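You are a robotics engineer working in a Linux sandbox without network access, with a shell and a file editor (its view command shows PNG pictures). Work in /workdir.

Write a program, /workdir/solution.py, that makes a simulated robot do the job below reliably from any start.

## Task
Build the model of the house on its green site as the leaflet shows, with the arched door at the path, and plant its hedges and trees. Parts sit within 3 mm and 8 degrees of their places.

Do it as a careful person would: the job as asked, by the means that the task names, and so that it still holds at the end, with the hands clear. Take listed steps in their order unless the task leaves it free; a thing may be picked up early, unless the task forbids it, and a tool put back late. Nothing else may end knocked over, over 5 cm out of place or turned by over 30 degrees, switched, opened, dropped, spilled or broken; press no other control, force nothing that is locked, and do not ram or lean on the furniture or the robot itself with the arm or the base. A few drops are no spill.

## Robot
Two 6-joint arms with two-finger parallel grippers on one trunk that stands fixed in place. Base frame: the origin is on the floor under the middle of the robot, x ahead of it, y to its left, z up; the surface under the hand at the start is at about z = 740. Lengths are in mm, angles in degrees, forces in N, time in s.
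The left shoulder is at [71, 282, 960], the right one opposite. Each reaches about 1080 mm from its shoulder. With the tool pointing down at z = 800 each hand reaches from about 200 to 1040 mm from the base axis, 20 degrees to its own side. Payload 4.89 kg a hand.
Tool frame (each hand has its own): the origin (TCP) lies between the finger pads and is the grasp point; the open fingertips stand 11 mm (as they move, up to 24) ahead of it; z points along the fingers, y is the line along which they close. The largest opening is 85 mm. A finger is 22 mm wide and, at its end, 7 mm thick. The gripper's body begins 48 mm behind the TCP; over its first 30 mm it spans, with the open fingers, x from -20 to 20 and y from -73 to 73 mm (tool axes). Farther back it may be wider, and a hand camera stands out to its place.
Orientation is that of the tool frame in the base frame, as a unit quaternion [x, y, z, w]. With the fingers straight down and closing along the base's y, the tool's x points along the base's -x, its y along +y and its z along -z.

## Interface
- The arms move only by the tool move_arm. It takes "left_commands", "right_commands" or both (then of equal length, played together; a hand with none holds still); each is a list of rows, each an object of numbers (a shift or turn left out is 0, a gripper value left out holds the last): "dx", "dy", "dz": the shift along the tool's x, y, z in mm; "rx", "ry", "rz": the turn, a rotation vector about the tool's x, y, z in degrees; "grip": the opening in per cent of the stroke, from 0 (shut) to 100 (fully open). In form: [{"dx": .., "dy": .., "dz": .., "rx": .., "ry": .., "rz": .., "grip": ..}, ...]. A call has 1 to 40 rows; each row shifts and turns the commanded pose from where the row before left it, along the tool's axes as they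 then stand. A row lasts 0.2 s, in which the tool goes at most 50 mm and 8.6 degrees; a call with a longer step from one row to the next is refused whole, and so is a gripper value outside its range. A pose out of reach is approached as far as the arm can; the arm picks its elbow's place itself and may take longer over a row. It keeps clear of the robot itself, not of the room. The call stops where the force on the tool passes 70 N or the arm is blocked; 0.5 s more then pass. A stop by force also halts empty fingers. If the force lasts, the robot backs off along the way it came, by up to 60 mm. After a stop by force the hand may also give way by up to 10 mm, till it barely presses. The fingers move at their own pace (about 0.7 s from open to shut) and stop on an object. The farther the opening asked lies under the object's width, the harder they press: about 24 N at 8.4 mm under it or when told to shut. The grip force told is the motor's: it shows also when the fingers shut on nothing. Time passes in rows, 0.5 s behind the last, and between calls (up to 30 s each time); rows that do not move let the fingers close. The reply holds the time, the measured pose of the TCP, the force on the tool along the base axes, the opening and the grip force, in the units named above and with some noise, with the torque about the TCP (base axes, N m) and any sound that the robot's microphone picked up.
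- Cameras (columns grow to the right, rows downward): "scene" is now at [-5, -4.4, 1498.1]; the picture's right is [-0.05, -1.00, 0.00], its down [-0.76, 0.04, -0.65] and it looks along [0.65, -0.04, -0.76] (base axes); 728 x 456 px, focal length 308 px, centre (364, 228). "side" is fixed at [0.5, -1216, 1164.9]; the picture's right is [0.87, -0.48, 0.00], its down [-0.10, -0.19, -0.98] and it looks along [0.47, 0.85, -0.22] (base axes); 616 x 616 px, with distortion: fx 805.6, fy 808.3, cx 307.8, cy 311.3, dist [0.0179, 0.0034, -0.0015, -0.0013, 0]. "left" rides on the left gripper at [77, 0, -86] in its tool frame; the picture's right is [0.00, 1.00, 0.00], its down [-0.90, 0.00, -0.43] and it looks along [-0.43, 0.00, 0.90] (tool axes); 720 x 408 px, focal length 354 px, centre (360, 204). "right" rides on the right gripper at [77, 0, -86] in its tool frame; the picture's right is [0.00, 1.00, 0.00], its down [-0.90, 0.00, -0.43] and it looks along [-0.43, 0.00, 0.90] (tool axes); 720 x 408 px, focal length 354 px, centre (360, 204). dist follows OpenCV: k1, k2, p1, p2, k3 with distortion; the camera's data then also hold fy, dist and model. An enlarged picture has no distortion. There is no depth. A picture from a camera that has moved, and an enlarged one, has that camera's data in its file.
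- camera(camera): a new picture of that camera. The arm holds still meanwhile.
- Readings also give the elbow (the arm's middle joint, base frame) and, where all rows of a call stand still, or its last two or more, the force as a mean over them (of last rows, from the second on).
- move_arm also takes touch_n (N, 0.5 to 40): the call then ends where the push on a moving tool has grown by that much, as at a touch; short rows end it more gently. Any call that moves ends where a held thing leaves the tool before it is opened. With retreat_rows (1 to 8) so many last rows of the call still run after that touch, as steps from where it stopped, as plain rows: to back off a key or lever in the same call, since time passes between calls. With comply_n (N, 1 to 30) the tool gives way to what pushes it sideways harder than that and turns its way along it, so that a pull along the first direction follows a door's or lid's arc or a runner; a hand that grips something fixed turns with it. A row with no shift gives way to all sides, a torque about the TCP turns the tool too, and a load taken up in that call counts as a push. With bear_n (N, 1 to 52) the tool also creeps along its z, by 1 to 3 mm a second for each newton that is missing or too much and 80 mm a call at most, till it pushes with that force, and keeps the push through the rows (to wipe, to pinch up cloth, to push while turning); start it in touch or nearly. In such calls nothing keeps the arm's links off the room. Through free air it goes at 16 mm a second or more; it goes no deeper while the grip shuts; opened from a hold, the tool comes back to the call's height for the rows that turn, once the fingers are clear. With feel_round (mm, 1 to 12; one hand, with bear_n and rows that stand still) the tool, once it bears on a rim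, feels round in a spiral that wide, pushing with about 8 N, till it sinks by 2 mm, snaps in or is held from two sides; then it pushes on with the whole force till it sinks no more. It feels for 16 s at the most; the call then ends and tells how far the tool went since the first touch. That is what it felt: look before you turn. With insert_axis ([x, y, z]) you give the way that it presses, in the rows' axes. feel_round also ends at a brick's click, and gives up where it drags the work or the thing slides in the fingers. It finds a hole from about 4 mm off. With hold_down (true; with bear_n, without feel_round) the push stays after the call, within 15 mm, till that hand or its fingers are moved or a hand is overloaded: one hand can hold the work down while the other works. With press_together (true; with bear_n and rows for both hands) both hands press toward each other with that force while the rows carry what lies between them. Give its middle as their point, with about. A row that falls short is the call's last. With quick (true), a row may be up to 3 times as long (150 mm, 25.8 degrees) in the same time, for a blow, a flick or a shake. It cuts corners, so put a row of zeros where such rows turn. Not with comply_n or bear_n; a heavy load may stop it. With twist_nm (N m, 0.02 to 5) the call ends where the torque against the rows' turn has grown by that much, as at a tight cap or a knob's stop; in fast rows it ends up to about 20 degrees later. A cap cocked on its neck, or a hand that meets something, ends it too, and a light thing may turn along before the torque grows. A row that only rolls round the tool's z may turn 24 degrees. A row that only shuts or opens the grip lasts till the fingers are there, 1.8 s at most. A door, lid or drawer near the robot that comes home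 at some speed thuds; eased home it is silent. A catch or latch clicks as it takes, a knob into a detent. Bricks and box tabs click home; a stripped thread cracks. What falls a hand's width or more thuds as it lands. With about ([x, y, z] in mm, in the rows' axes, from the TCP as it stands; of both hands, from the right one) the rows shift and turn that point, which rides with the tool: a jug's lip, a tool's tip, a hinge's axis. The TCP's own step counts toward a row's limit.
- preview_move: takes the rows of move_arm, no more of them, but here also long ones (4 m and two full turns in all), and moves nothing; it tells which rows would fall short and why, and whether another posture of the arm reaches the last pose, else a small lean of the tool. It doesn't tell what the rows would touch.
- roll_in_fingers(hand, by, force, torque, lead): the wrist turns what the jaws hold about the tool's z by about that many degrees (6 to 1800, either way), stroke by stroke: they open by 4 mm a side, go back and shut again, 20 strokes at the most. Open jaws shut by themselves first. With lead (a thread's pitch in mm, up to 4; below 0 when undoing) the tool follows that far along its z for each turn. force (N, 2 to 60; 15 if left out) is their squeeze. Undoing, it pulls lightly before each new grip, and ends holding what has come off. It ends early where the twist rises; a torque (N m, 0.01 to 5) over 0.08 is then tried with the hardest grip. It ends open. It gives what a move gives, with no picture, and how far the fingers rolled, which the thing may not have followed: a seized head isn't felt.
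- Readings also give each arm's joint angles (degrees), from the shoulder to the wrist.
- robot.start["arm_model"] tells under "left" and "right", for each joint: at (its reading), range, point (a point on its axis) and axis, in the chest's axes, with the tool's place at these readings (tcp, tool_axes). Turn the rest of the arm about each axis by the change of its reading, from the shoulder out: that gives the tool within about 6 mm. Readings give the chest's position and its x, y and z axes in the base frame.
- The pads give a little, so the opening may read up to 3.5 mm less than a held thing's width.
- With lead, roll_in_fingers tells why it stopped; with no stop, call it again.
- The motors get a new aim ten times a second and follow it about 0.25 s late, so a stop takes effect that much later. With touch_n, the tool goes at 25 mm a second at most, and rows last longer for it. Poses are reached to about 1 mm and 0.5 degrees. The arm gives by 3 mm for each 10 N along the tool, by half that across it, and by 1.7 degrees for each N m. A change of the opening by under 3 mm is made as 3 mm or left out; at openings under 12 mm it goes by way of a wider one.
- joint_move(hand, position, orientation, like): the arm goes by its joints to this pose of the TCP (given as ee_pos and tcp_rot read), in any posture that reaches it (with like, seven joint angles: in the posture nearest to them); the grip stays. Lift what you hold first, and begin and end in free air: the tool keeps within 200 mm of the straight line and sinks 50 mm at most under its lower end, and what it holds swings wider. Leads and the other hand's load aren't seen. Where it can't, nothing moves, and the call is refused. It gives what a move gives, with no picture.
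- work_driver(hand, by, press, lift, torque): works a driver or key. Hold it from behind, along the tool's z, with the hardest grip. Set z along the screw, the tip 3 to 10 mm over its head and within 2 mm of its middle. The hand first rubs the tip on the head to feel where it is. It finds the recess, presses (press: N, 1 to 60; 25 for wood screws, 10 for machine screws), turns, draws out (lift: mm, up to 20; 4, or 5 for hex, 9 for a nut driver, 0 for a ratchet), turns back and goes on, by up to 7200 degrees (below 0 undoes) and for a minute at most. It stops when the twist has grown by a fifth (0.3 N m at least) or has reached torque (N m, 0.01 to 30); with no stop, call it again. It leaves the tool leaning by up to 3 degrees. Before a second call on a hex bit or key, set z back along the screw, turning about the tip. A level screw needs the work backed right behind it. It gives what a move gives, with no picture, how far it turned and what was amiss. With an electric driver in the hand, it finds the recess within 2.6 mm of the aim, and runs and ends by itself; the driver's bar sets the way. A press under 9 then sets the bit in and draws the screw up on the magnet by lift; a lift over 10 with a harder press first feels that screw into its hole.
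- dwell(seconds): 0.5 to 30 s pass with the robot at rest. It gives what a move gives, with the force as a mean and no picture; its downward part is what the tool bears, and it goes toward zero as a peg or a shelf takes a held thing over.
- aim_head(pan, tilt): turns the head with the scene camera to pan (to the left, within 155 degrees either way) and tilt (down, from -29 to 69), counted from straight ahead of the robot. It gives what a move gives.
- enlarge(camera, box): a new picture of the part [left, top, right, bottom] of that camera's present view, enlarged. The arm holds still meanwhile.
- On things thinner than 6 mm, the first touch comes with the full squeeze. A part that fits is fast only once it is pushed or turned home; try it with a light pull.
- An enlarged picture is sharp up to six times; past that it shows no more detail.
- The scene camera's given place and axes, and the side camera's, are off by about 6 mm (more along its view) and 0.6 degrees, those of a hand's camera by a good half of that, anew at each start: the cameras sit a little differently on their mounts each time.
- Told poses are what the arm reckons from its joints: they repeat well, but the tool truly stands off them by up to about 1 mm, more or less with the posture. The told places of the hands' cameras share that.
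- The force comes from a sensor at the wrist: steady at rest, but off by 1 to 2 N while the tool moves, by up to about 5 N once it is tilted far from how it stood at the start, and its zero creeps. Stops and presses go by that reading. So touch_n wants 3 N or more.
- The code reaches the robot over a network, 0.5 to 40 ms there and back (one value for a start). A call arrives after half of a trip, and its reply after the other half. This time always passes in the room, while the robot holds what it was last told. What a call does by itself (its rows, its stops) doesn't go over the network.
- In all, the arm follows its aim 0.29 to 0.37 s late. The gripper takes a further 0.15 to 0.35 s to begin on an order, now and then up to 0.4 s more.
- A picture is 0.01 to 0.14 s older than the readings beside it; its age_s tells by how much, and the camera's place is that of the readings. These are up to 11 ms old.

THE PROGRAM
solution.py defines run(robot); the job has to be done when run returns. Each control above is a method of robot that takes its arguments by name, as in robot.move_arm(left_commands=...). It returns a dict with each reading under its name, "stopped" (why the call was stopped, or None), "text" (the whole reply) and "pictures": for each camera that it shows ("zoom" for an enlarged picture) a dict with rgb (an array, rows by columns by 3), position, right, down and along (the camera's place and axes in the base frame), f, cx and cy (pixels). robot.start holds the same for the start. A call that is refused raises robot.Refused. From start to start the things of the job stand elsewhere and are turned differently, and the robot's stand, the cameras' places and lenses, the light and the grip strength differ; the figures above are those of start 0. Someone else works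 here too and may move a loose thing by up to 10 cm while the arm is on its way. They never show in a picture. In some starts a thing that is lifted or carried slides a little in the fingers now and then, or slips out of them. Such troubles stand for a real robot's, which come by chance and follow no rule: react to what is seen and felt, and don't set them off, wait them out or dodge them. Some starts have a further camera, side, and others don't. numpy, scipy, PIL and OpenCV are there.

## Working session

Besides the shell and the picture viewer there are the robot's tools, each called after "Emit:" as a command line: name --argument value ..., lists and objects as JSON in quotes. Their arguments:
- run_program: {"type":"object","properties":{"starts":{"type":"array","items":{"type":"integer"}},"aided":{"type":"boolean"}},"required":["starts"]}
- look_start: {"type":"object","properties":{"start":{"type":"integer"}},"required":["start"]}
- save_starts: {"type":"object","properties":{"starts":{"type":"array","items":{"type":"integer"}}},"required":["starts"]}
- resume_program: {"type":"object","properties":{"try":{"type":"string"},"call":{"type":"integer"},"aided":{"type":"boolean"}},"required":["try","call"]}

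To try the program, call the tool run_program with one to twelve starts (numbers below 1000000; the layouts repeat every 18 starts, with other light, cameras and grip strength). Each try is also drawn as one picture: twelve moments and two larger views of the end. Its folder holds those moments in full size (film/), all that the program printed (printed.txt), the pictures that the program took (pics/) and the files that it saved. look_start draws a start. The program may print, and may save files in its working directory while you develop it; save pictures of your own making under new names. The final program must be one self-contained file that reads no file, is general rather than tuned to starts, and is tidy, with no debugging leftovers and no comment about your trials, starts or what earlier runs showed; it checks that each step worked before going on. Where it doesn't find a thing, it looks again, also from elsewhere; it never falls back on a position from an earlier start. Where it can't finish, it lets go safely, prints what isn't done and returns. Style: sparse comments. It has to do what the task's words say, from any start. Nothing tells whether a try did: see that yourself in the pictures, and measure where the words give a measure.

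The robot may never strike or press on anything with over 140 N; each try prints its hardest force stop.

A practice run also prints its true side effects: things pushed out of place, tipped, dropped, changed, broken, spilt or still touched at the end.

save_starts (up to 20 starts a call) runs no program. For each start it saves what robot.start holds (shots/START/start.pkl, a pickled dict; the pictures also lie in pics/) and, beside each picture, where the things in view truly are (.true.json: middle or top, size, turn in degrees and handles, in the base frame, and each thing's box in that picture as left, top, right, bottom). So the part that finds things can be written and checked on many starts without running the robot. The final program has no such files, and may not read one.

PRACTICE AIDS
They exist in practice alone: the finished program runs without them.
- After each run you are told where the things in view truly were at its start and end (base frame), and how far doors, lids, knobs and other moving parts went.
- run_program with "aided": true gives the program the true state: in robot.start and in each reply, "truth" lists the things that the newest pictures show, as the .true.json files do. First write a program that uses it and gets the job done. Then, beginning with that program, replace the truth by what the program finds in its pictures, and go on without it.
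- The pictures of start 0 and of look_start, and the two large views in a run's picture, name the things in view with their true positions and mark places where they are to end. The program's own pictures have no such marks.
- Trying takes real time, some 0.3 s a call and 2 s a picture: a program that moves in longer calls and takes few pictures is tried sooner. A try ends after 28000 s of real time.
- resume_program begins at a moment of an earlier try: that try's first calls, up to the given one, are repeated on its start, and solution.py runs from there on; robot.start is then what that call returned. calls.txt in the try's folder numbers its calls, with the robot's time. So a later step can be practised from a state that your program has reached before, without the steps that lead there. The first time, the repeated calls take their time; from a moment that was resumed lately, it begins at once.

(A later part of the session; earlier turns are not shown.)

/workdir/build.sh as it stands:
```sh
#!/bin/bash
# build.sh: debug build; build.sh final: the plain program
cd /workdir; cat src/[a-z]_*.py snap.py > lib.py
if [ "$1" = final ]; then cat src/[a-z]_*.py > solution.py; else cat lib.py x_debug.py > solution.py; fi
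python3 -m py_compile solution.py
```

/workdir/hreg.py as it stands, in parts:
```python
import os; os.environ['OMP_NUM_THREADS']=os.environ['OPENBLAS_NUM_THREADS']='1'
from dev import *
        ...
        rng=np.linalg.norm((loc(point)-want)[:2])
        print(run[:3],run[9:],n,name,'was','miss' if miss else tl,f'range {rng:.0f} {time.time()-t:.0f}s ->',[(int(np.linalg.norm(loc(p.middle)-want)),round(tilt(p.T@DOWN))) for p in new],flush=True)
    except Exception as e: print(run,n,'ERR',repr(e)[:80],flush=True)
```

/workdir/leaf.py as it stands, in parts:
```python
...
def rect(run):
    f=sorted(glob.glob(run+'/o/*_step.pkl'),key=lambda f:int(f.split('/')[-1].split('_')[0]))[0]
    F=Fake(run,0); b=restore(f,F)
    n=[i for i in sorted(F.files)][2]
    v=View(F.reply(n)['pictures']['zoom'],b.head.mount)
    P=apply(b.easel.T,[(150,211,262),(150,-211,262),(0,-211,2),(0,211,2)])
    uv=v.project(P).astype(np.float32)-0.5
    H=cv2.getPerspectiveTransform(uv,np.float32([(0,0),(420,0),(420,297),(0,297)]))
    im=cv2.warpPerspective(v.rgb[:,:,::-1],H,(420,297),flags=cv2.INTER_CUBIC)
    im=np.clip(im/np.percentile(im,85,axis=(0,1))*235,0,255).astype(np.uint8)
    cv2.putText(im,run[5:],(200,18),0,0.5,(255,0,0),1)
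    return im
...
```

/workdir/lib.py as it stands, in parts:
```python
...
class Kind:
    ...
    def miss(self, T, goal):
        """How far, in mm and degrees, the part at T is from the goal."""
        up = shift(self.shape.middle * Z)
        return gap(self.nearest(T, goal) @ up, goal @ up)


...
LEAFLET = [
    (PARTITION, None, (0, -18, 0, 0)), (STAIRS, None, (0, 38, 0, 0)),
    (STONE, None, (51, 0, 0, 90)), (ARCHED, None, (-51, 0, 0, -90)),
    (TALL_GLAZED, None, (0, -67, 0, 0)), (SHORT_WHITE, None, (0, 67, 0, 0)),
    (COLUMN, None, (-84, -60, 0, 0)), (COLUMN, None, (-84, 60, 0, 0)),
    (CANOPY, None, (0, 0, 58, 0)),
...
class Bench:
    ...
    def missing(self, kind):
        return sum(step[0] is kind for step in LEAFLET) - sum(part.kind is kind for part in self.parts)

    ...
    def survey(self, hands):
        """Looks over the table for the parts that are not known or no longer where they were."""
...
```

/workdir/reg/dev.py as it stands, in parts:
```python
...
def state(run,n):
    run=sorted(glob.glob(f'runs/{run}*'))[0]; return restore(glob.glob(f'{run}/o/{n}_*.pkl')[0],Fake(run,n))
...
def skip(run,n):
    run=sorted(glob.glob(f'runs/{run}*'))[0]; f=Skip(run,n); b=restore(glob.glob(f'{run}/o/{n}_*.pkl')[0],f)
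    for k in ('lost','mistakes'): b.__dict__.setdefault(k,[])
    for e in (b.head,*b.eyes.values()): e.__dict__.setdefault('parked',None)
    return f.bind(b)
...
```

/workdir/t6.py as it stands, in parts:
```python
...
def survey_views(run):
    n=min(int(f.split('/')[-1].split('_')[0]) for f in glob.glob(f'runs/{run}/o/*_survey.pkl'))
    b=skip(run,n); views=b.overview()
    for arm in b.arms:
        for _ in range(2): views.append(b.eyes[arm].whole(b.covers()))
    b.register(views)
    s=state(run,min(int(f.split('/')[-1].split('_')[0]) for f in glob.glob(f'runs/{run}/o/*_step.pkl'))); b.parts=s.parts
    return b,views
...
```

```bash
cd /workdir; cat dev.py; cat x_debug.py; cat snap.py
```

```text
import glob, json, pickle, time, sys
from lib import *
from tools import load
np.set_printoptions(suppress=True,precision=2,linewidth=200)
NAMES={'arched wall':ARCHED,'stone wall':STONE,'long slatted wall':LONG_SLATTED,'short white wall':SHORT_WHITE,'tall glazed wall':TALL_GLAZED,'short slatted wall':SHORT_SLATTED,'low glazed wall':LOW_GLAZED,'partition':PARTITION,'staircase':STAIRS,'porch column':COLUMN,'canopy floor':CANOPY,'flat roof':ROOF,'chimney':CHIMNEY,'hedge':HEDGE}
def folder(k): return sorted(glob.glob(f'runs/01[123]_start{k}'))[-1]+'/'
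def truths(things):
    out=[]
    for t in things:
        if t['name'] not in NAMES: continue
        kind=NAMES[t['name']]; R=turn(Z,t['yaw']+(90 if kind in (STAIRS,CANOPY,ROOF) else 0))
        out.append((kind,placed(R,t['centre']-apply(R,kind.shape.middle)),t['tilt']))
    return out
def truth(k):
    out=truths(json.load(open(f'shots/{k}/pics/000_scene.true.json'))['things'])
    return out, shift([T for kd,T,_ in out if kd is STONE][0][:3,3]-[20,242,-19])
def draw(view, bodies, others=(), gain=1.3, z=2):
    im = (255*(view.rgb[:,:,::-1]/255.)**(1/gain)).astype(np.uint8); im=cv2.resize(im,None,fx=z,fy=z,interpolation=cv2.INTER_CUBIC)
    for b in bodies:
        p,uv,n,_=view.outline(b,others,4)
        if not len(p): continue
        off,st=view.steps(uv,n,3)
        for q,o in zip(uv,np.abs(off).min(1)):
            cv2.circle(im,(int(q[0]*z*8-4),int(q[1]*z*8-4)),6*z,(255,255,0) if o<1.3 else (0,0,255),-1,cv2.LINE_AA,3)
    return im
def mosaic(ims,out,cols=2,w=720):
    ims=[cv2.resize(i,(w,int(w*0.6)),interpolation=cv2.INTER_AREA) for i in ims]
    while len(ims)%cols: ims.append(ims[0]*0)
    cv2.imwrite(out,np.vstack([np.hstack(ims[i:i+cols]) for i in range(0,len(ims),cols)]))
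class Fake:
    def __init__(self,run,n):
        self.run,self.n,self.R=run,n,[]
        f=open(run+'/replies.pkl','rb')
        while True:
            try: self.R.append(pickle.load(f))
            except EOFError: break
        files=sorted((f for f in glob.glob(run+'/pics/*.png') if '/000_' not in f),key=lambda f:int(f.split('/')[-1].split('_')[0]))
        calls=[i for i,r in enumerate(self.R) if i and r['pictures']]
        self.files=dict(zip(calls[::-1],files[::-1])); self.start=dict(self.R[0]); self.start['pictures']={k:dict(v,rgb=np.zeros((int(v['cy']*2),int(v['cx']*2),3),np.uint8)) for k,v in self.R[0]['pictures'].items()}
    def reply(self,n):
        r=dict(self.R[n]); r['pictures']={k:dict(v,rgb=cv2.imread(self.files[n])[:,:,::-1].copy()) for k,v in r['pictures'].items()}
        return r
    def __getattr__(self,name):
        def call(**k):
            self.n+=1; return self.reply(self.n)
        return call
def state(run,n):
    run=sorted(glob.glob(f'runs/{run}*'))[0]; return restore(glob.glob(f'{run}/o/{n}_*.pkl')[0],Fake(run,n))
class Skip(Fake):
    """moves are ignored; each picture is the next recorded one"""
    def bind(self,b):
        self.b=b; b.travel=lambda *a:None; b.park=lambda *a:None
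        for a in b.arms: a.go=lambda *x,**k:None
        cov=b.covers
        def covers():
            n=min([i for i in self.files if i>self.n] or [self.n])
            while 'left_ee_pos' not in self.R[n]: n-=1
            for a in b.arms: a.read(self.R[n])
            return cov()
        b.covers=covers
        return b
    def __getattr__(self,name):
        def call(**k):
            self.n=min(i for i in self.files if i>self.n); return self.reply(self.n)
        return call
def skip(run,n):
    run=sorted(glob.glob(f'runs/{run}*'))[0]; f=Skip(run,n); b=restore(glob.glob(f'{run}/o/{n}_*.pkl')[0],f)
    for k in ('lost','mistakes'): b.__dict__.setdefault(k,[])
    for e in (b.head,*b.eyes.values()): e.__dict__.setdefault('parked',None)
    return f.bind(b)
def hunt_views(run,n,kind,site_point):
    b=skip(run,n); got=[]
    b.look_for=lambda kind,views,searched,region,ways,bar: got.append((views,searched,region))
    b.hunt(kind,b.at(*site_point)); del b.look_for
    return (b,)+got[0]


os.makedirs('o', exist_ok=True)
LOG = open('log.txt', 'w')
def log(*a):
    print(f'[{Tap.n}]', *a, file=LOG, flush=True)
class Tap:
    n = 0
    truth = None
    def __init__(self, robot):
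        self.robot, self.Refused = robot, robot.Refused
        self.start = robot.start
        self.out = open('replies.pkl', 'wb'); self.keep(robot.start)
    def keep(self, r):
        r = dict(r); r['pictures'] = {k: {a: b for a, b in v.items() if a != 'rgb'} for k, v in r.get('pictures', {}).items()}
        pickle.dump(r, self.out); self.out.flush()
    def __getattr__(self, name):
        def call(**k):
            r = getattr(self.robot, name)(**k); Tap.n += 1; self.keep(r)
            if r.get('truth'): Tap.truth = r['truth']
            return r
        return call
def wrap(cls, name, after):
    f = getattr(cls, name)
    def g(self, *a, **k):
        t = time.process_time(); r = f(self, *a, **k); after(self, r, time.process_time() - t, *a, **k); return r
    setattr(cls, name, g)
def rel(T): return twist(inv(B.site.T) @ T)
NAMES = {'porch column': 'column', 'flat roof': 'roof'}
def true_miss(part):
    out = []
    for t in Tap.truth or []:
        if NAMES.get(t['name'], t['name']) == part.kind.name:
            out.append(np.r_[part.middle - t['centre'], t['tilt']])
    return min(out, key=lambda v: np.abs(v[:3]).sum()) if out else ''
def after_send(a, ok, t, poses, rest=0, **o):
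    want = poses[-1] if poses else a.aim
    log('  send', a.side[0], len(poses), o.get('touch_n', ''), 'miss', a.pose[:3, 3] - want[:3, 3], twist(a.pose @ inv(want))[3:], 'F', a.force, 'T', np.round(np.array(a.reply[a.side + '_wrist_torque']) * 100).astype(int), 'w', a.width, '' if ok else 'STOP ' + str(a.reply['stopped']).split(':', 1)[-1][:60] + str(a.joints if not a.reply['stopped'] else ''))
wrap(Arm, 'send', after_send)
wrap(Arm, 'grip', lambda a, r, t, o: log('  grip', o, a.width, a.force, a.reply['stopped'] or ''))
wrap(Bench, 'calibrate', lambda b, r, t: log('CAL', f'{t:.0f}s', twist(b.site.T).round(2).tolist(), 'easel', rel(b.easel.T), *[twist(e.mount.T) for e in (b.head, *b.eyes.values())]))
def after_survey(b, r, t, hands):
    log('SURVEY', f'{t:.0f}s', 'missing', [k.name for k in {s[0] for s in LEAFLET} if b.missing(k)])
    for p in b.parts if not b.placed else ():
        if p not in b.placed.values() and min([max(p.kind.miss(p.T, T)) for T in b.slots(p.kind)] + [9]) > 3: log('   ', p.kind.name, rel(shift(p.middle))[:3], 'tilt', round(angle(p.T[:3, 2], Z)), true_miss(p))
wrap(Bench, 'survey', after_survey)
wrap(Bench, 'inspect', lambda b, r, t, p, a: log(' inspect', f'{t:.0f}s', rel(p.T), true_miss(p)))
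def show(p): return p and f'{p.arm.side} {p.cost:.1f} {apply(p.grip.T, Z * tip(p.grip.width))} w{p.grip.width} stance {p.stance.cost:.1f} t{tilt(p.stance.T):.0f} o{p.stance.opening}'
wrap(Builder, 'plan', lambda b, p, t, *a: log(' plan', f'{t:.0f}s', show(p)))
wrap(Builder, 'pass_on', lambda b, p, t, *a: p and log(' relay', f'{t:.0f}s', show(p), rel(p.stance.T)[:3]))
wrap(Builder, 'way_out', lambda b, r, t, p: log('WAY OUT', f'{t:.0f}s', *[m[:2] for m in r[:4]]))
wrap(Builder, 'askew', lambda b, r, t, n, v: log(' askew', n, round(r, 1)))
wrap(Builder, 'straighten', lambda b, r, t, n: log('STRAIGHTEN', n))
wrap(Builder, 'stand_up', lambda b, r, t, p: log('STAND UP', bool(r), rel(p.T)))
wrap(Builder, 'put_down', lambda b, p, t, *a: log('PUT DOWN'))
def after_hunt(b, r, t, kind, point):
    log('HUNT', f'{t:.0f}s', kind.name, 'missing', b.missing(kind), *[(rel(shift(p.middle))[:3], round(angle(p.T[:3, 2], Z)), true_miss(p)) for p in b.parts[-1:] if p.kind is kind])
    cv2.imwrite(f'o/{Tap.n}.jpg', overlay(LAST[:1] + LAST[-2:], b.parts[-1], b.things()))
wrap(Bench, 'hunt', after_hunt)
wrap(Bench, 'measure', lambda b, m, t, p, poses, fr, dv, s, views: log(' measure', f'{m.edges:.2f}/{m.colours:.2f}', len(views), rel(p.T), rel(s.T) if s is not b.site else '', true_miss(p)))
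_ss = slat_shift
def slat_shift(*a):
    r = _ss(*a); log(' slats', np.array(r).round(2).tolist()); return r
_vo = Bench.views_of
def vo(self, *a, **k):
    global LAST
    LAST = _vo(self, *a, **k); return LAST
Bench.views_of = vo
def drawn(name, part):
    f = getattr(Bench, name)
    def g(self, *a):
        if name != 'measure': snapshot(self, f'o/{Tap.n}_{name}.pkl')
        try: return f(self, *a)
        finally:
            if part: cv2.imwrite(f'o/{Tap.n}.jpg', overlay(LAST, a[0], self.things(), [self.site]))
    setattr(Bench, name, g)
drawn('measure', 1); drawn('inspect', 1); drawn('measure_load', 0); drawn('survey', 0); drawn('hunt', 0)
_ml = Bench.measure_load
def ml(self, arm, *a):
    old = arm.hold; r = _ml(self, arm, *a); log(' in hand', twist(inv(arm.hold) @ old), '' if r else 'UNCLEAR'); return r
Bench.measure_load = ml
_co = Builder.carry_out
def co(self, number):
    log('STEP', number, LEAFLET[number][0].name); snapshot(self, f'o/{Tap.n}_step.pkl')
    try: _co(self, number)
    except Trouble as e:
        log('TROUBLE', e); raise
    if os.path.exists('/workdir/stop.txt') and number >= int(open('/workdir/stop.txt').read()): log('DONE', number); raise SystemError
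    log('DONE', number, np.array(LEAFLET[number][0].miss(self.placed[number].T, self.place(number, True))))
Builder.carry_out = co
_init = Builder.__init__
def init(self, robot):
    global B
    B = self; _init(self, robot)
Builder.__init__ = init
import random
_go, DROPPED = Arm.go, set()
def go(self, *goals, step=45.0):
    key = len(B.placed)
    if self.load and key not in DROPPED and os.path.exists('/workdir/drop.txt'):
        DROPPED.add(key)
        if random.random() < float(open('/workdir/drop.txt').read()):
            poses, joints, start = [], self.joints, self.aim
            for goal in goals:
                if max(gap(start, goal)) > 0.2:
                    more, joints = self.way(start, joints, goal, step); poses, start = poses + more + [goal] * 2, goal
            poses = poses[:40]; k = random.randrange(len(poses)); poses = poses[:k + 3]
            rows = [dict(zip(('dx', 'dy', 'dz', 'rx', 'ry', 'rz'), twist(inv(A) @ C).tolist())) for A, C in zip([self.aim] + poses, poses)]
            rows[k]['grip'] = min(100, (self.width + 10) / 0.85)
            self.read(self.robot.move_arm(**{self.side + '_commands': rows + [{}]})); self.aim = self.pose
            part, self.load = self.load, None; part.T = self.pose @ inv(self.hold)
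            log('TEST DROP', part.kind.name, k, rel(part.T)[:3]); raise Dropped(part)
    return _go(self, *goals, step=step)
Arm.go = go
_run = run
def run(robot):
    t = time.time()
    if os.path.exists('/workdir/drop.txt'): globals()['print'] = (lambda p: lambda *a, **k: p(*a, **k) if k or not str(a[0]).endswith('fingers') else None)(print)
    try:
        if os.path.exists('/workdir/resume.txt'):
            global B
            name = open('/workdir/resume.txt').read().strip(); Tap.n = int(name.split('/')[-1].split('_')[0])
            B = restore(name, Tap(robot)); B.assemble()
        else: _run(Tap(robot))
    except Exception:
        log(traceback.format_exc()); print(traceback.format_exc()[-600:])
    print(f'{time.time() - t:.0f}s real, cpu {time.process_time():.0f}, {Tap.n} calls, placed', len(B.placed))


import pickle, json, os, time, sys, traceback
np.set_printoptions(suppress=True, precision=1, linewidth=220)
def _named():
    g = globals(); out = {}
    for k, v in list(g.items()):
        if isinstance(v, type) and v.__module__ == Kind.__module__: out[k] = v
        if isinstance(v, Kind): out[k] = v; out[k + '.shape'] = v.shape
    return out
def snapshot(b, name):
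    ids = {id(v): k for k, v in _named().items()}; ids[id(b.robot)] = 'robot'; ids[id(b.tray.shape)] = 'tray'
    class P(pickle.Pickler):
        def persistent_id(self, o):
            if isinstance(o, np.ndarray) and o.dtype == np.uint8 and o.ndim == 3: return ('rgb', o.shape)
            return ids.get(id(o))
    with open(name, 'wb') as f: P(f).dump(b)
def restore(name, robot):
    names = _named(); names['robot'] = robot; names['tray'] = tray_shape()
    class U(pickle.Unpickler):
        def persistent_load(self, k): return np.zeros(k[1], np.uint8) if isinstance(k, tuple) else names[k]
    b = U(open(name, 'rb')).load(); b.__dict__.setdefault('tried', [])
    for a in b.arms:
        if not hasattr(a, 'beside'): a.beside = [Body(gripper(85), b.other(a).home)]; a.limits[2, 0] += 14
    return b
def overlay(views, part, others, extra=()):
    ims = []
    for v in views:
        im = (255 * (v.rgb[:, :, ::-1] / 255.) ** 0.8).astype(np.uint8)
        for b, good in [(part, (255, 255, 0))] + [(x, (255, 0, 255)) for x in extra]:
            p, uv, n, _ = v.outline(b, others, 6)
            if len(p):
                for q, o in zip(uv, np.abs(v.steps(uv, n, 3)[0]).min(1)):
                    cv2.circle(im, (int(q[0] * 8 - 4), int(q[1] * 8 - 4)), 9, good if o < 1.6 else (0, 0, 255), -1, cv2.LINE_AA, 3)
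        ims.append(cv2.resize(im, (660, 400), interpolation=cv2.INTER_AREA))
    return np.hstack(ims)
```

```bash
cd /workdir; rm -f resume.txt stop.txt drop.txt; ./build.sh; cat > sreg.py <<'E'
import os; os.environ['OMP_NUM_THREADS']=os.environ['OPENBLAS_NUM_THREADS']='1'
from dev import *
cv2.setNumThreads(1)
runs=sorted(glob.glob('runs/029_*')+glob.glob('runs/031_*')+glob.glob('runs/028_*'))
for run in runs[int(sys.argv[1])::int(sys.argv[2])]:
    try:
        n=min(int(f.split('/')[-1].split('_')[0]) for f in glob.glob(run+'/o/*_survey.pkl'))
        m=min(int(f.split('/')[-1].split('_')[0]) for f in glob.glob(run+'/o/*_step.pkl'))
        ref=state(run[5:],m)
        b=skip(run[5:],n); t=time.time(); b.survey(True)
        out=[]
        for p in b.parts:
            d=min([(max(p.kind.miss(p.T,q.T)[0],p.kind.miss(p.T,q.T)[1]/3)) for q in ref.parts if q.kind is p.kind] or [999])
            if d>3: out.append((p.kind.name,round(d)))
        print(run[5:],f'{time.time()-t:.0f}s',len(b.parts),len(ref.parts),out,[k.name for k in {s[0] for s in LEAFLET} if b.missing(k)],flush=True)
    except Exception as e: print(run,'ERR',repr(e)[:100],flush=True)
E
(python3 sreg.py 0 2 > s0.txt & python3 sreg.py 1 2 > s1.txt; wait); cat s0.txt s1.txt
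```

```text
Still running in the background as job /tmp/bash_jobs.1000/9392526ef5c6 (pid 12136).
```

```bash
cd /workdir; cat s0.txt s1.txt
```

```text
028_start1000 121s 20 20 [] []
028_start11878 158s 20 20 [] []
028_start14100 96s 20 20 [] []
028_start4101 106s 20 20 [] []
028_start10767 102s 20 20 [] []
028_start12989 174s 20 19 [('staircase', 999)] []
028_start32 95s 20 20 [] []
028_start5212 116s 20 20 [] []
```

```bash
kill -- -$(cat /tmp/bash_jobs.1000/9392526ef5c6/pid); cd /workdir; cat s0.txt s1.txt | wc -l; ls resume.txt stop.txt drop.txt 2>&1; python3 -c "
import random; random.seed(77)
print([18*random.randrange(13000,55000)+l for l in (0,5,6,10,13,16,4,1,2,7,9,12)])"
```

```text
8
ls: cannot access 'resume.txt': No such file or directory
ls: cannot access 'stop.txt': No such file or directory
ls: cannot access 'drop.txt': No such file or directory
[532116, 618449, 466764, 517690, 461821, 369736, 578830, 795781, 892118, 955159, 514539, 405606]
```

Emit:
run_program --starts '[532116,618449,466764,517690,461821,369736,578830,795781,892118,955159,514539,405606]'

```text
start 532116: the program ran to its end; ended at 1124 s after 703 calls; force stops 0; side effects: none; picture: runs/036_start532116/film.png
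truly, at the start (base frame, mm): arched wall middle [763.0, 192.0, 788.0], turned -90.0 degrees; stone wall middle [720.0, 192.0, 788.0], turned -90.0 degrees; long slatted wall middle [677.0, 192.0, 782.0], turned -90.0 degrees; long slatted wall middle [634.0, 192.0, 782.0], turned -90.0 degrees; short white wall middle [763.0, 334.0, 788.0], turned -90.0 degrees; tall glazed wall middle [720.0, 334.0, 788.0], turned -90.0 degrees; short slatted wall middle [677.0, 334.0, 782.0], turned -90.0 degrees; low glazed wall middle [634.0, 334.0, 782.0], turned -90.0 degrees; partition middle [591.0, 334.0, 784.0], turned -90.0 degrees; staircase middle [510.0, 144.0, 779.0], turned -34.0 degrees; porch column middle [515.0, 356.0, 790.0], turned -90.0 degrees; porch column middle [515.0, 304.0, 790.0], turned -90.0 degrees; canopy floor middle [698.0, -347.0, 777.0], turned 9.0 degrees; flat roof middle [530.0, -322.0, 768.0], turned -90.0 degrees; chimney middle [565.0, 235.0, 774.0], turned -90.0 degrees; hedge middle [516.0, 66.0, 764.0], turned -89.0 degrees
truly, at the end (base frame, mm): arched wall middle [649.0, -50.0, 799.0], turned -90.0 degrees; stone wall middle [751.0, -50.0, 799.0], turned 90.0 degrees; long slatted wall middle [751.0, -51.0, 862.0], turned -90.0 degrees; long slatted wall middle [649.0, -51.0, 862.0], turned 90.0 degrees; short white wall middle [701.0, 17.0, 799.0], turned 0.0 degrees; tall glazed wall middle [701.0, -117.0, 799.0], turned 0.0 degrees; short slatted wall middle [700.0, 16.0, 862.0], turned 180.0 degrees; low glazed wall middle [700.0, -118.0, 862.0], turned 180.0 degrees; partition middle [700.0, -68.0, 795.0], turned 0.0 degrees; staircase middle [700.0, -12.0, 795.0], turned -90.0 degrees; porch column middle [616.0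, 10.0, 797.0], turned -90.0 degrees; porch column middle [616.0, -110.0, 797.0], turned -90.0 degrees; canopy floor middle [682.0, -51.0, 852.0], turned -90.0 degrees; flat roof middle [700.0, -51.0, 900.0], turned -90.0 degrees; chimney middle [727.0, -4.0, 913.0], turned 0.0 degrees; hedge middle [573.0, 25.0, 780.0], turned -90.0 degrees
The house is built and planted.
2075s real, cpu 323, 703 calls, placed 20

start 618449: the program ran to its end; ended at 1074 s after 676 calls; force stops 0; side effects: none; picture: runs/036_start618449/film.png
truly, at the start (base frame, mm): arched wall middle [763.0, 192.0, 788.0], turned -90.0 degrees; stone wall middle [720.0, 192.0, 788.0], turned -90.0 degrees; long slatted wall middle [677.0, 192.0, 782.0], turned -90.0 degrees; long slatted wall middle [634.0, 192.0, 782.0], turned -90.0 degrees; short white wall middle [763.0, 334.0, 788.0], turned -90.0 degrees; tall glazed wall middle [720.0, 334.0, 788.0], turned -90.0 degrees; short slatted wall middle [677.0, 334.0, 782.0], turned -90.0 degrees; low glazed wall middle [634.0, 334.0, 782.0], turned -90.0 degrees; partition middle [591.0, 334.0, 784.0], turned -90.0 degrees; staircase middle [542.0, 187.0, 779.0], turned 14.0 degrees; porch column middle [515.0, 356.0, 790.0], turned -90.0 degrees; porch column middle [515.0, 304.0, 790.0], turned -90.0 degrees; canopy floor middle [703.0, -322.0, 777.0], turned -90.0 degrees; flat roof middle [530.0, -322.0, 768.0], turned -90.0 degrees; chimney middle [566.0, 270.0, 774.0], turned -109.0 degrees; hedge middle [455.0, 83.0, 763.0], turned -39.0 degrees
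truly, at the end (base frame, mm): arched wall middle [649.0, -50.0, 799.0], turned -90.0 degrees; stone wall middle [751.0, -50.0, 799.0], turned 90.0 degrees; long slatted wall middle [751.0, -51.0, 862.0], turned -90.0 degrees; long slatted wall middle [649.0, -51.0, 862.0], turned -90.0 degrees; short white wall middle [700.0, 17.0, 799.0], turned 180.0 degrees; tall glazed wall middle [700.0, -117.0, 799.0], turned 0.0 degrees; short slatted wall middle [700.0, 16.0, 862.0], turned 180.0 degrees; low glazed wall middle [700.0, -118.0, 862.0], turned 0.0 degrees; partition middle [700.0, -68.0, 795.0], turned 0.0 degrees; staircase middle [700.0, -12.0, 795.0], turned -90.0 degrees; porch column middle [616.0, 10.0, 797.0], turned -90.0 degrees; porch column middle [616.0, -110.0, 797.0], turned -90.0 degrees; canopy floor middle [682.0, -51.0, 852.0], turned -90.0 degrees; flat roof middle [700.0, -51.0, 900.0], turned -90.0 degrees; chimney middle [728.0, -4.0, 913.0], turned 0.0 degrees; hedge middle [573.0, 25.0, 780.0], turned 90.0 degrees
The house is built and planted.
2198s real, cpu 401, 676 calls, placed 20

start 466764: the program ran to its end; ended at 1116 s after 690 calls; force stops 0; side effects: none; picture: runs/036_start466764/film.png
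truly, at the start (base frame, mm): arched wall middle [763.0, 142.0, 788.0], turned -90.0 degrees; stone wall middle [720.0, 142.0, 788.0], turned -90.0 degrees; long slatted wall middle [677.0, 142.0, 782.0], turned -90.0 degrees; long slatted wall middle [634.0, 142.0, 782.0], turned -90.0 degrees; short white wall middle [763.0, 284.0, 788.0], turned -90.0 degrees; tall glazed wall middle [720.0, 284.0, 788.0], turned -90.0 degrees; short slatted wall middle [677.0, 284.0, 782.0], turned -90.0 degrees; low glazed wall middle [634.0, 284.0, 782.0], turned -90.0 degrees; partition middle [591.0, 284.0, 784.0], turned -90.0 degrees; staircase middle [504.0, 134.0, 779.0], turned -90.0 degrees; porch column middle [515.0, 306.0, 790.0], turned -90.0 degrees; porch column middle [515.0, 254.0, 790.0], turned -90.0 degrees; canopy floor middle [703.0, -372.0, 777.0], turned -90.0 degrees; flat roof middle [536.0, -393.0, 768.0], turned 80.0 degrees; chimney middle [565.0, 185.0, 774.0], turned -90.0 degrees; hedge middle [449.0, -6.0, 761.0], turned 150.0 degrees
truly, at the end (base frame, mm): arched wall middle [649.0, -100.0, 799.0], turned -90.0 degrees; stone wall middle [751.0, -100.0, 799.0], turned -90.0 degrees; long slatted wall middle [750.0, -100.0, 862.0], turned -90.0 degrees; long slatted wall middle [648.0, -101.0, 862.0], turned -90.0 degrees; short white wall middle [699.0, -33.0, 799.0], turned 0.0 degrees; tall glazed wall middle [700.0, -167.0, 799.0], turned 0.0 degrees; short slatted wall middle [699.0, -33.0, 862.0], turned 180.0 degrees; low glazed wall middle [699.0, -168.0, 862.0], turned 0.0 degrees; partition middle [700.0, -118.0, 795.0], turned 0.0 degrees; staircase middle [700.0, -62.0, 795.0], turned -90.0 degrees; porch column middle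 [616.0, -40.0, 797.0], turned -90.0 degrees; porch column middle [616.0, -160.0, 797.0], turned -90.0 degrees; canopy floor middle [681.0, -101.0, 852.0], turned -90.0 degrees; flat roof middle [699.0, -100.0, 900.0], turned -90.0 degrees; chimney middle [727.0, -54.0, 913.0], turned 0.0 degrees; hedge middle [573.0, -25.0, 780.0], turned -90.0 degrees
roof: it slipped out of the fingers
The house is built and planted.
2088s real, cpu 335, 690 calls, placed 20

start 517690: the program ran to its end; ended at 1181 s after 712 calls; force stops 0; side effects: none; picture: runs/036_start517690/film.png
truly, at the start (base frame, mm): arched wall middle [763.0, 192.0, 788.0], turned -90.0 degrees; stone wall middle [720.0, 192.0, 788.0], turned -90.0 degrees; long slatted wall middle [677.0, 192.0, 782.0], turned -90.0 degrees; long slatted wall middle [634.0, 192.0, 782.0], turned -90.0 degrees; short white wall middle [763.0, 334.0, 788.0], turned -90.0 degrees; tall glazed wall middle [720.0, 334.0, 788.0], turned -90.0 degrees; short slatted wall middle [677.0, 334.0, 782.0], turned -90.0 degrees; low glazed wall middle [634.0, 334.0, 782.0], turned -90.0 degrees; partition middle [591.0, 334.0, 784.0], turned -90.0 degrees; staircase middle [550.0, 190.0, 779.0], turned -111.0 degrees; porch column middle [515.0, 356.0, 790.0], turned -90.0 degrees; porch column middle [515.0, 304.0, 790.0], turned -90.0 degrees; canopy floor middle [686.0, -337.0, 777.0], turned 73.0 degrees; flat roof middle [482.0, -333.0, 768.0], turned 87.0 degrees; chimney middle [603.0, 245.0, 774.0], turned 124.0 degrees; hedge middle [497.0, -37.0, 764.0], turned -111.0 degrees
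truly, at the end (base frame, mm): arched wall middle [649.0, -50.0, 799.0], turned -90.0 degrees; stone wall middle [751.0, -50.0, 799.0], turned 90.0 degrees; long slatted wall middle [751.0, -50.0, 862.0], turned 90.0 degrees; long slatted wall middle [648.0, -50.0, 862.0], turned 90.0 degrees; short white wall middle [700.0, 17.0, 799.0], turned 180.0 degrees; tall glazed wall middle [700.0, -117.0, 799.0], turned 0.0 degrees; short slatted wall middle [700.0, 17.0, 862.0], turned -180.0 degrees; low glazed wall middle [700.0, -117.0, 862.0], turned 0.0 degrees; partition middle [700.0, -68.0, 795.0], turned 0.0 degrees; staircase middle [700.0, -12.0, 795.0], turned -90.0 degrees; porch column middle [616.0, 10.0, 797.0], turned -90.0 degrees; porch column middle [616.0, -110.0, 797.0], turned -90.0 degrees; canopy floor middle [681.0, -50.0, 852.0], turned -90.0 degrees; flat roof middle [700.0, -50.0, 900.0], turned -90.0 degrees; chimney middle [728.0, -4.0, 913.0], turned -180.0 degrees; hedge middle [573.0, 25.0, 780.0], turned 90.0 degrees
partition: it slipped out of the fingers
The house is built and planted.
2145s real, cpu 358, 712 calls, placed 20

start 461821: the program ran to its end; ended at 1216 s after 765 calls; force stops 0; side effects: none; picture: runs/036_start461821/film.png
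truly, at the start (base frame, mm): arched wall middle [813.0, 142.0, 788.0], turned -90.0 degrees; stone wall middle [770.0, 142.0, 788.0], turned -90.0 degrees; long slatted wall middle [727.0, 142.0, 782.0], turned -90.0 degrees; long slatted wall middle [684.0, 142.0, 782.0], turned -90.0 degrees; short white wall middle [813.0, 284.0, 788.0], turned -90.0 degrees; tall glazed wall middle [770.0, 284.0, 788.0], turned -90.0 degrees; short slatted wall middle [727.0, 284.0, 782.0], turned -90.0 degrees; low glazed wall middle [684.0, 284.0, 782.0], turned -90.0 degrees; partition middle [641.0, 284.0, 784.0], turned -90.0 degrees; staircase middle [543.0, 181.0, 779.0], turned 54.0 degrees; porch column middle [565.0, 306.0, 790.0], turned -90.0 degrees; porch column middle [565.0, 254.0, 790.0], turned -90.0 degrees; canopy floor middle [753.0, -372.0, 777.0], turned -90.0 degrees; flat roof middle [580.0, -372.0, 768.0], turned -90.0 degrees; chimney middle [633.0, 215.0, 774.0], turned -50.0 degrees; hedge middle [529.0, -50.0, 764.0], turned 134.0 degrees
truly, at the end (base frame, mm): arched wall middle [699.0, -100.0, 799.0], turned -90.0 degrees; stone wall middle [801.0, -100.0, 799.0], turned 90.0 degrees; long slatted wall middle [801.0, -100.0, 862.0], turned -90.0 degrees; long slatted wall middle [698.0, -100.0, 862.0], turned -90.0 degrees; short white wall middle [750.0, -33.0, 799.0], turned 180.0 degrees; tall glazed wall middle [750.0, -167.0, 799.0], turned 0.0 degrees; short slatted wall middle [750.0, -33.0, 862.0], turned -180.0 degrees; low glazed wall middle [750.0, -167.0, 862.0], turned 0.0 degrees; partition middle [749.0, -118.0, 795.0], turned -1.0 degrees; staircase middle [750.0, -62.0, 795.0], turned -90.0 degrees; porch column middle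 [666.0, -40.0, 797.0], turned -90.0 degrees; porch column middle [666.0, -160.0, 797.0], turned -90.0 degrees; canopy floor middle [731.0, -100.0, 852.0], turned -90.0 degrees; flat roof middle [749.0, -101.0, 900.0], turned -90.0 degrees; chimney middle [777.0, -55.0, 913.0], turned 0.0 degrees; hedge middle [623.0, -25.0, 780.0], turned -90.0 degrees
short slatted wall: it does not go in
The house is built and planted.
2122s real, cpu 344, 765 calls, placed 20

start 369736: the program ran to its end; ended at 1096 s after 703 calls; force stops 0; side effects: none; picture: runs/036_start369736/film.png
truly, at the start (base frame, mm): arched wall middle [763.0, 192.0, 788.0], turned -90.0 degrees; stone wall middle [720.0, 192.0, 788.0], turned -90.0 degrees; long slatted wall middle [677.0, 192.0, 782.0], turned -90.0 degrees; long slatted wall middle [634.0, 192.0, 782.0], turned -90.0 degrees; short white wall middle [763.0, 334.0, 788.0], turned -90.0 degrees; tall glazed wall middle [720.0, 334.0, 788.0], turned -90.0 degrees; short slatted wall middle [677.0, 334.0, 782.0], turned -90.0 degrees; low glazed wall middle [634.0, 334.0, 782.0], turned -90.0 degrees; partition middle [591.0, 334.0, 784.0], turned -90.0 degrees; staircase middle [509.0, 173.0, 779.0], turned 115.0 degrees; porch column middle [515.0, 356.0, 790.0], turned -90.0 degrees; porch column middle [515.0, 304.0, 790.0], turned -90.0 degrees; canopy floor middle [694.0, -317.0, 777.0], turned 11.0 degrees; flat roof middle [530.0, -322.0, 768.0], turned -90.0 degrees; chimney middle [568.0, 258.0, 774.0], turned 139.0 degrees; hedge middle [473.0, 98.0, 764.0], turned -62.0 degrees
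truly, at the end (base frame, mm): arched wall middle [649.0, -50.0, 799.0], turned -90.0 degrees; stone wall middle [751.0, -50.0, 799.0], turned -90.0 degrees; long slatted wall middle [751.0, -50.0, 862.0], turned 90.0 degrees; long slatted wall middle [649.0, -50.0, 862.0], turned 90.0 degrees; short white wall middle [700.0, 17.0, 799.0], turned 0.0 degrees; tall glazed wall middle [699.0, -117.0, 799.0], turned 0.0 degrees; short slatted wall middle [700.0, 16.0, 862.0], turned 180.0 degrees; low glazed wall middle [700.0, -117.0, 862.0], turned 0.0 degrees; partition middle [700.0, -68.0, 795.0], turned 0.0 degrees; staircase middle [700.0, -12.0, 795.0], turned -90.0 degrees; porch column middle [616.0, 10.0, 797.0], turned -90.0 degrees; porch column middle [616.0, -110.0, 797.0], turned -90.0 degrees; canopy floor middle [682.0, -50.0, 852.0], turned -90.0 degrees; flat roof middle [700.0, -50.0, 900.0], turned -90.0 degrees; chimney middle [728.0, -5.0, 913.0], turned -180.0 degrees; hedge middle [573.0, 25.0, 780.0], turned -90.0 degrees
The house is built and planted.
2196s real, cpu 395, 703 calls, placed 20

start 578830: the program ran to its end; ended at 1295 s after 731 calls; force stops 0; side effects: none; picture: runs/036_start578830/film.png
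truly, at the start (base frame, mm): arched wall middle [863.0, 292.0, 788.0], turned -90.0 degrees; stone wall middle [820.0, 292.0, 788.0], turned -90.0 degrees; long slatted wall middle [777.0, 292.0, 782.0], turned -90.0 degrees; long slatted wall middle [734.0, 292.0, 782.0], turned -90.0 degrees; short white wall middle [863.0, 434.0, 788.0], turned -90.0 degrees; tall glazed wall middle [820.0, 434.0, 788.0], turned -90.0 degrees; short slatted wall middle [777.0, 434.0, 782.0], turned -90.0 degrees; low glazed wall middle [734.0, 434.0, 782.0], turned -90.0 degrees; partition middle [691.0, 434.0, 784.0], turned -90.0 degrees; staircase middle [568.0, 176.0, 779.0], turned -107.0 degrees; porch column middle [615.0, 456.0, 790.0], turned -90.0 degrees; porch column middle [615.0, 404.0, 790.0], turned -90.0 degrees; canopy floor middle [796.0, -241.0, 777.0], turned 12.0 degrees; flat roof middle [630.0, -222.0, 768.0], turned -90.0 degrees; chimney middle [660.0, 402.0, 774.0], turned 128.0 degrees; hedge middle [575.0, 108.0, 764.0], turned -7.0 degrees
truly, at the end (base frame, mm): arched wall middle [749.0, 50.0, 799.0], turned -90.0 degrees; stone wall middle [851.0, 50.0, 799.0], turned -90.0 degrees; long slatted wall middle [850.0, 49.0, 862.0], turned -90.0 degrees; long slatted wall middle [748.0, 50.0, 862.0], turned 90.0 degrees; short white wall middle [800.0, 117.0, 799.0], turned 180.0 degrees; tall glazed wall middle [800.0, -17.0, 799.0], turned 0.0 degrees; short slatted wall middle [799.0, 116.0, 862.0], turned 0.0 degrees; low glazed wall middle [799.0, -17.0, 862.0], turned -180.0 degrees; partition middle [800.0, 32.0, 795.0], turned 0.0 degrees; staircase middle [800.0, 88.0, 795.0], turned -90.0 degrees; porch column middle [716.0,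 110.0, 797.0], turned -90.0 degrees; porch column middle [716.0, -10.0, 797.0], turned -90.0 degrees; canopy floor middle [781.0, 49.0, 852.0], turned -90.0 degrees; flat roof middle [799.0, 50.0, 900.0], turned -90.0 degrees; chimney middle [827.0, 95.0, 913.0], turned -90.0 degrees; hedge middle [673.0, 125.0, 780.0], turned -90.0 degrees
low glazed wall: it slipped out of the fingers
round tree: it slipped out of the fingers
The house is built and planted.
2280s real, cpu 431, 731 calls, placed 20

start 795781: the program ran to its end; ended at 1161 s after 715 calls; force stops 0; side effects: none; picture: runs/036_start795781/film.png
truly, at the start (base frame, mm): arched wall middle [763.0, 192.0, 788.0], turned -90.0 degrees; stone wall middle [720.0, 192.0, 788.0], turned -90.0 degrees; long slatted wall middle [677.0, 192.0, 782.0], turned -90.0 degrees; long slatted wall middle [634.0, 192.0, 782.0], turned -90.0 degrees; short white wall middle [763.0, 334.0, 788.0], turned -90.0 degrees; tall glazed wall middle [720.0, 334.0, 788.0], turned -90.0 degrees; short slatted wall middle [677.0, 334.0, 782.0], turned -90.0 degrees; low glazed wall middle [634.0, 334.0, 782.0], turned -90.0 degrees; partition middle [591.0, 334.0, 784.0], turned -90.0 degrees; staircase middle [456.0, 336.0, 779.0], turned -136.0 degrees; porch column middle [515.0, 356.0, 790.0], turned -90.0 degrees; porch column middle [515.0, 304.0, 790.0], turned -90.0 degrees; canopy floor middle [703.0, -322.0, 777.0], turned -90.0 degrees; flat roof middle [530.0, -322.0, 768.0], turned -90.0 degrees; chimney middle [565.0, 235.0, 774.0], turned -90.0 degrees; hedge middle [481.0, -30.0, 764.0], turned 6.0 degrees
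truly, at the end (base frame, mm): arched wall middle [649.0, -50.0, 799.0], turned -90.0 degrees; stone wall middle [751.0, -50.0, 799.0], turned -90.0 degrees; long slatted wall middle [751.0, -50.0, 862.0], turned 90.0 degrees; long slatted wall middle [649.0, -50.0, 862.0], turned -90.0 degrees; short white wall middle [700.0, 17.0, 799.0], turned 180.0 degrees; tall glazed wall middle [699.0, -117.0, 799.0], turned 180.0 degrees; short slatted wall middle [700.0, 17.0, 862.0], turned 180.0 degrees; low glazed wall middle [700.0, -117.0, 862.0], turned 180.0 degrees; partition middle [700.0, -68.0, 795.0], turned 0.0 degrees; staircase middle [700.0, -12.0, 795.0], turned -90.0 degrees; porch column middle [616.0, 10.0, 797.0], turned -90.0 degrees; porch column middle [616.0, -110.0, 797.0], turned -90.0 degrees; canopy floor middle [682.0, -50.0, 852.0], turned -90.0 degrees; flat roof middle [700.0, -51.0, 900.0], turned -90.0 degrees; chimney middle [727.0, -5.0, 913.0], turned 0.0 degrees; hedge middle [573.0, 25.0, 780.0], turned -90.0 degrees
chimney: it slipped out of the fingers
round tree: it slipped out of the fingers
The house is built and planted.
2099s real, cpu 336, 715 calls, placed 20

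start 892118: the program ran to its end; ended at 1069 s after 674 calls; force stops 0; side effects: none; picture: runs/036_start892118/film.png
truly, at the start (base frame, mm): arched wall middle [763.0, 142.0, 788.0], turned -90.0 degrees; stone wall middle [720.0, 142.0, 788.0], turned -90.0 degrees; long slatted wall middle [677.0, 142.0, 782.0], turned -90.0 degrees; long slatted wall middle [634.0, 142.0, 782.0], turned -90.0 degrees; short white wall middle [763.0, 284.0, 788.0], turned -90.0 degrees; tall glazed wall middle [720.0, 284.0, 788.0], turned -90.0 degrees; short slatted wall middle [677.0, 284.0, 782.0], turned -90.0 degrees; low glazed wall middle [634.0, 284.0, 782.0], turned -90.0 degrees; partition middle [591.0, 284.0, 784.0], turned -90.0 degrees; staircase middle [511.0, 135.0, 779.0], turned -13.0 degrees; porch column middle [515.0, 306.0, 790.0], turned -90.0 degrees; porch column middle [515.0, 254.0, 790.0], turned -90.0 degrees; canopy floor middle [703.0, -372.0, 777.0], turned -90.0 degrees; flat roof middle [518.0, -392.0, 768.0], turned -176.0 degrees; chimney middle [587.0, 211.0, 774.0], turned 40.0 degrees; hedge middle [471.0, -31.0, 764.0], turned 95.0 degrees
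truly, at the end (base frame, mm): arched wall middle [649.0, -100.0, 799.0], turned -90.0 degrees; stone wall middle [751.0, -100.0, 799.0], turned 90.0 degrees; long slatted wall middle [751.0, -101.0, 862.0], turned -90.0 degrees; long slatted wall middle [649.0, -101.0, 862.0], turned -90.0 degrees; short white wall middle [699.0, -33.0, 799.0], turned 180.0 degrees; tall glazed wall middle [699.0, -167.0, 799.0], turned 0.0 degrees; short slatted wall middle [699.0, -34.0, 862.0], turned 180.0 degrees; low glazed wall middle [700.0, -168.0, 862.0], turned 0.0 degrees; partition middle [700.0, -118.0, 795.0], turned 0.0 degrees; staircase middle [700.0, -62.0, 795.0], turned -90.0 degrees; porch column middle [616.0, -40.0, 797.0], turned -90.0 degrees; porch column middle [616.0, -160.0, 797.0], turned -90.0 degrees; canopy floor middle [682.0, -101.0, 852.0], turned -90.0 degrees; flat roof middle [699.0, -101.0, 900.0], turned -90.0 degrees; chimney middle [727.0, -55.0, 913.0], turned 90.0 degrees; hedge middle [573.0, -25.0, 780.0], turned 90.0 degrees
The house is built and planted.
1935s real, cpu 295, 674 calls, placed 20

start 955159: the program ran to its end; ended at 1268 s after 755 calls; force stops 0; side effects: none; picture: runs/036_start955159/film.png
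truly, at the start (base frame, mm): arched wall middle [863.0, 292.0, 788.0], turned -90.0 degrees; stone wall middle [820.0, 292.0, 788.0], turned -90.0 degrees; long slatted wall middle [777.0, 292.0, 782.0], turned -90.0 degrees; long slatted wall middle [734.0, 292.0, 782.0], turned -90.0 degrees; short white wall middle [863.0, 434.0, 788.0], turned -90.0 degrees; tall glazed wall middle [820.0, 434.0, 788.0], turned -90.0 degrees; short slatted wall middle [777.0, 434.0, 782.0], turned -90.0 degrees; low glazed wall middle [734.0, 434.0, 782.0], turned -90.0 degrees; partition middle [691.0, 434.0, 784.0], turned -90.0 degrees; staircase middle [622.0, 292.0, 779.0], turned -84.0 degrees; porch column middle [615.0, 456.0, 790.0], turned -90.0 degrees; porch column middle [615.0, 404.0, 790.0], turned -90.0 degrees; canopy floor middle [803.0, -222.0, 777.0], turned -90.0 degrees; flat roof middle [630.0, -222.0, 768.0], turned -90.0 degrees; chimney middle [665.0, 335.0, 774.0], turned -90.0 degrees; hedge middle [575.0, 216.0, 764.0], turned 1.0 degrees
truly, at the end (base frame, mm): arched wall middle [749.0, 49.0, 799.0], turned -90.0 degrees; stone wall middle [851.0, 49.0, 799.0], turned 90.0 degrees; long slatted wall middle [851.0, 50.0, 862.0], turned -90.0 degrees; long slatted wall middle [748.0, 50.0, 862.0], turned -90.0 degrees; short white wall middle [799.0, 117.0, 799.0], turned 180.0 degrees; tall glazed wall middle [800.0, -17.0, 799.0], turned 0.0 degrees; short slatted wall middle [799.0, 117.0, 862.0], turned -179.0 degrees; low glazed wall middle [800.0, -17.0, 862.0], turned 0.0 degrees; partition middle [799.0, 32.0, 795.0], turned 0.0 degrees; staircase middle [800.0, 88.0, 795.0], turned -90.0 degrees; porch column middle [716.0, 110.0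, 797.0], turned -90.0 degrees; porch column middle [716.0, -10.0, 797.0], turned -90.0 degrees; canopy floor middle [782.0, 49.0, 852.0], turned -90.0 degrees; flat roof middle [799.0, 49.0, 900.0], turned -90.0 degrees; chimney middle [827.0, 96.0, 913.0], turned 0.0 degrees; hedge middle [672.0, 125.0, 780.0], turned -90.0 degrees
short slatted wall: it slipped out of the fingers
hedge: it slipped out of the fingers
The house is built and planted.
2217s real, cpu 397, 755 calls, placed 20

start 514539: the program ran to its end; ended at 1090 s after 679 calls; force stops 0; side effects: none; picture: runs/036_start514539/film.png
truly, at the start (base frame, mm): arched wall middle [763.0, 142.0, 788.0], turned -90.0 degrees; stone wall middle [720.0, 142.0, 788.0], turned -90.0 degrees; long slatted wall middle [677.0, 142.0, 782.0], turned -90.0 degrees; long slatted wall middle [634.0, 142.0, 782.0], turned -90.0 degrees; short white wall middle [763.0, 284.0, 788.0], turned -90.0 degrees; tall glazed wall middle [720.0, 284.0, 788.0], turned -90.0 degrees; short slatted wall middle [677.0, 284.0, 782.0], turned -90.0 degrees; low glazed wall middle [634.0, 284.0, 782.0], turned -90.0 degrees; partition middle [591.0, 284.0, 784.0], turned -90.0 degrees; staircase middle [505.0, 183.0, 779.0], turned 65.0 degrees; porch column middle [515.0, 306.0, 790.0], turned -90.0 degrees; porch column middle [515.0, 254.0, 790.0], turned -90.0 degrees; canopy floor middle [703.0, -372.0, 777.0], turned -90.0 degrees; flat roof middle [519.0, -362.0, 768.0], turned 77.0 degrees; chimney middle [565.0, 185.0, 774.0], turned -90.0 degrees; hedge middle [462.0, 37.0, 764.0], turned -21.0 degrees
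truly, at the end (base frame, mm): arched wall middle [649.0, -100.0, 799.0], turned -90.0 degrees; stone wall middle [751.0, -100.0, 799.0], turned 90.0 degrees; long slatted wall middle [751.0, -101.0, 862.0], turned 90.0 degrees; long slatted wall middle [649.0, -101.0, 862.0], turned -90.0 degrees; short white wall middle [700.0, -33.0, 799.0], turned 180.0 degrees; tall glazed wall middle [700.0, -167.0, 799.0], turned -180.0 degrees; short slatted wall middle [700.0, -34.0, 862.0], turned -180.0 degrees; low glazed wall middle [700.0, -168.0, 862.0], turned 0.0 degrees; partition middle [699.0, -118.0, 795.0], turned 0.0 degrees; staircase middle [700.0, -62.0, 795.0], turned -90.0 degrees; porch column middle [616.0, -40.0, 797.0], turned -90.0 degrees; porch column middle [616.0, -160.0, 797.0], turned -90.0 degrees; canopy floor middle [682.0, -101.0, 852.0], turned -90.0 degrees; flat roof middle [700.0, -100.0, 900.0], turned -90.0 degrees; chimney middle [727.0, -54.0, 913.0], turned 0.0 degrees; hedge middle [572.0, -25.0, 780.0], turned -90.0 degrees
The house is built and planted.
1976s real, cpu 301, 679 calls, placed 20

start 405606: the program ran to its end; ended at 1051 s after 679 calls; force stops 0; side effects: none; picture: runs/036_start405606/film.png
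truly, at the start (base frame, mm): arched wall middle [763.0, 142.0, 788.0], turned -90.0 degrees; stone wall middle [720.0, 142.0, 788.0], turned -90.0 degrees; long slatted wall middle [677.0, 142.0, 782.0], turned -90.0 degrees; long slatted wall middle [634.0, 142.0, 782.0], turned -90.0 degrees; short white wall middle [763.0, 284.0, 788.0], turned -90.0 degrees; tall glazed wall middle [720.0, 284.0, 788.0], turned -90.0 degrees; short slatted wall middle [677.0, 284.0, 782.0], turned -90.0 degrees; low glazed wall middle [634.0, 284.0, 782.0], turned -90.0 degrees; partition middle [591.0, 284.0, 784.0], turned -90.0 degrees; staircase middle [514.0, 88.0, 779.0], turned -47.0 degrees; porch column middle [515.0, 306.0, 790.0], turned -90.0 degrees; porch column middle [515.0, 254.0, 790.0], turned -90.0 degrees; canopy floor middle [692.0, -358.0, 777.0], turned 180.0 degrees; flat roof middle [530.0, -372.0, 768.0], turned -90.0 degrees; chimney middle [570.0, 223.0, 774.0], turned -10.0 degrees; hedge middle [477.0, -8.0, 764.0], turned 123.0 degrees
truly, at the end (base frame, mm): arched wall middle [649.0, -100.0, 799.0], turned -90.0 degrees; stone wall middle [751.0, -100.0, 799.0], turned -90.0 degrees; long slatted wall middle [751.0, -101.0, 862.0], turned 90.0 degrees; long slatted wall middle [648.0, -100.0, 862.0], turned -90.0 degrees; short white wall middle [700.0, -33.0, 799.0], turned 0.0 degrees; tall glazed wall middle [700.0, -167.0, 799.0], turned 0.0 degrees; short slatted wall middle [700.0, -34.0, 862.0], turned 0.0 degrees; low glazed wall middle [699.0, -168.0, 862.0], turned 0.0 degrees; partition middle [699.0, -118.0, 795.0], turned 0.0 degrees; staircase middle [700.0, -62.0, 795.0], turned -90.0 degrees; porch column middle [616.0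, -40.0, 797.0], turned -90.0 degrees; porch column middle [616.0, -160.0, 797.0], turned -90.0 degrees; canopy floor middle [681.0, -100.0, 852.0], turned -90.0 degrees; flat roof middle [699.0, -101.0, 900.0], turned -90.0 degrees; chimney middle [727.0, -55.0, 913.0], turned 90.0 degrees; hedge middle [573.0, -25.0, 780.0], turned -90.0 degrees
The house is built and planted.
1906s real, cpu 292, 679 calls, placed 20
```

```bash
cd /workdir; cat end.py; python3 end.py 036; ls runs/036_start532116 runs/036_start532116/film
```

```text
import sys,glob,cv2,numpy as np
ims=[]
for a in sys.argv[1:]:
  for run in sorted(glob.glob(f'runs/{a}*')):
    fs=sorted(glob.glob(run+'/pics/*.png'),key=lambda f:int(f.split('/')[-1].split('_')[0]))
    im=cv2.imread(fs[-2]); im=(255*(im/255.)**0.75).astype(np.uint8); h,w=im.shape[:2]
    im=cv2.resize(im[:int(h*.78),int(w*.15):int(w*.85)],(640,450),interpolation=cv2.INTER_CUBIC); cv2.putText(im,run[5:],(5,440),0,0.6,(255,0,0),2); ims.append(im)
while len(ims)%3: ims.append(ims[0]*0)
cv2.imwrite('v/a.jpg',np.vstack([np.hstack(ims[i:i+3]) for i in range(0,len(ims),3)]))
runs/036_start532116:
calls.txt
film
film.png
log.txt
o
pics
printed.txt
replies.pkl
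solution.py

runs/036_start532116/film:
00_0s.png
01_38s.png
02_64s.png
03_134s.png
04_197s.png
05_278s.png
06_348s.png
07_482s.png
08_662s.png
09_863s.png
10_958s.png
11_1124s.png
```

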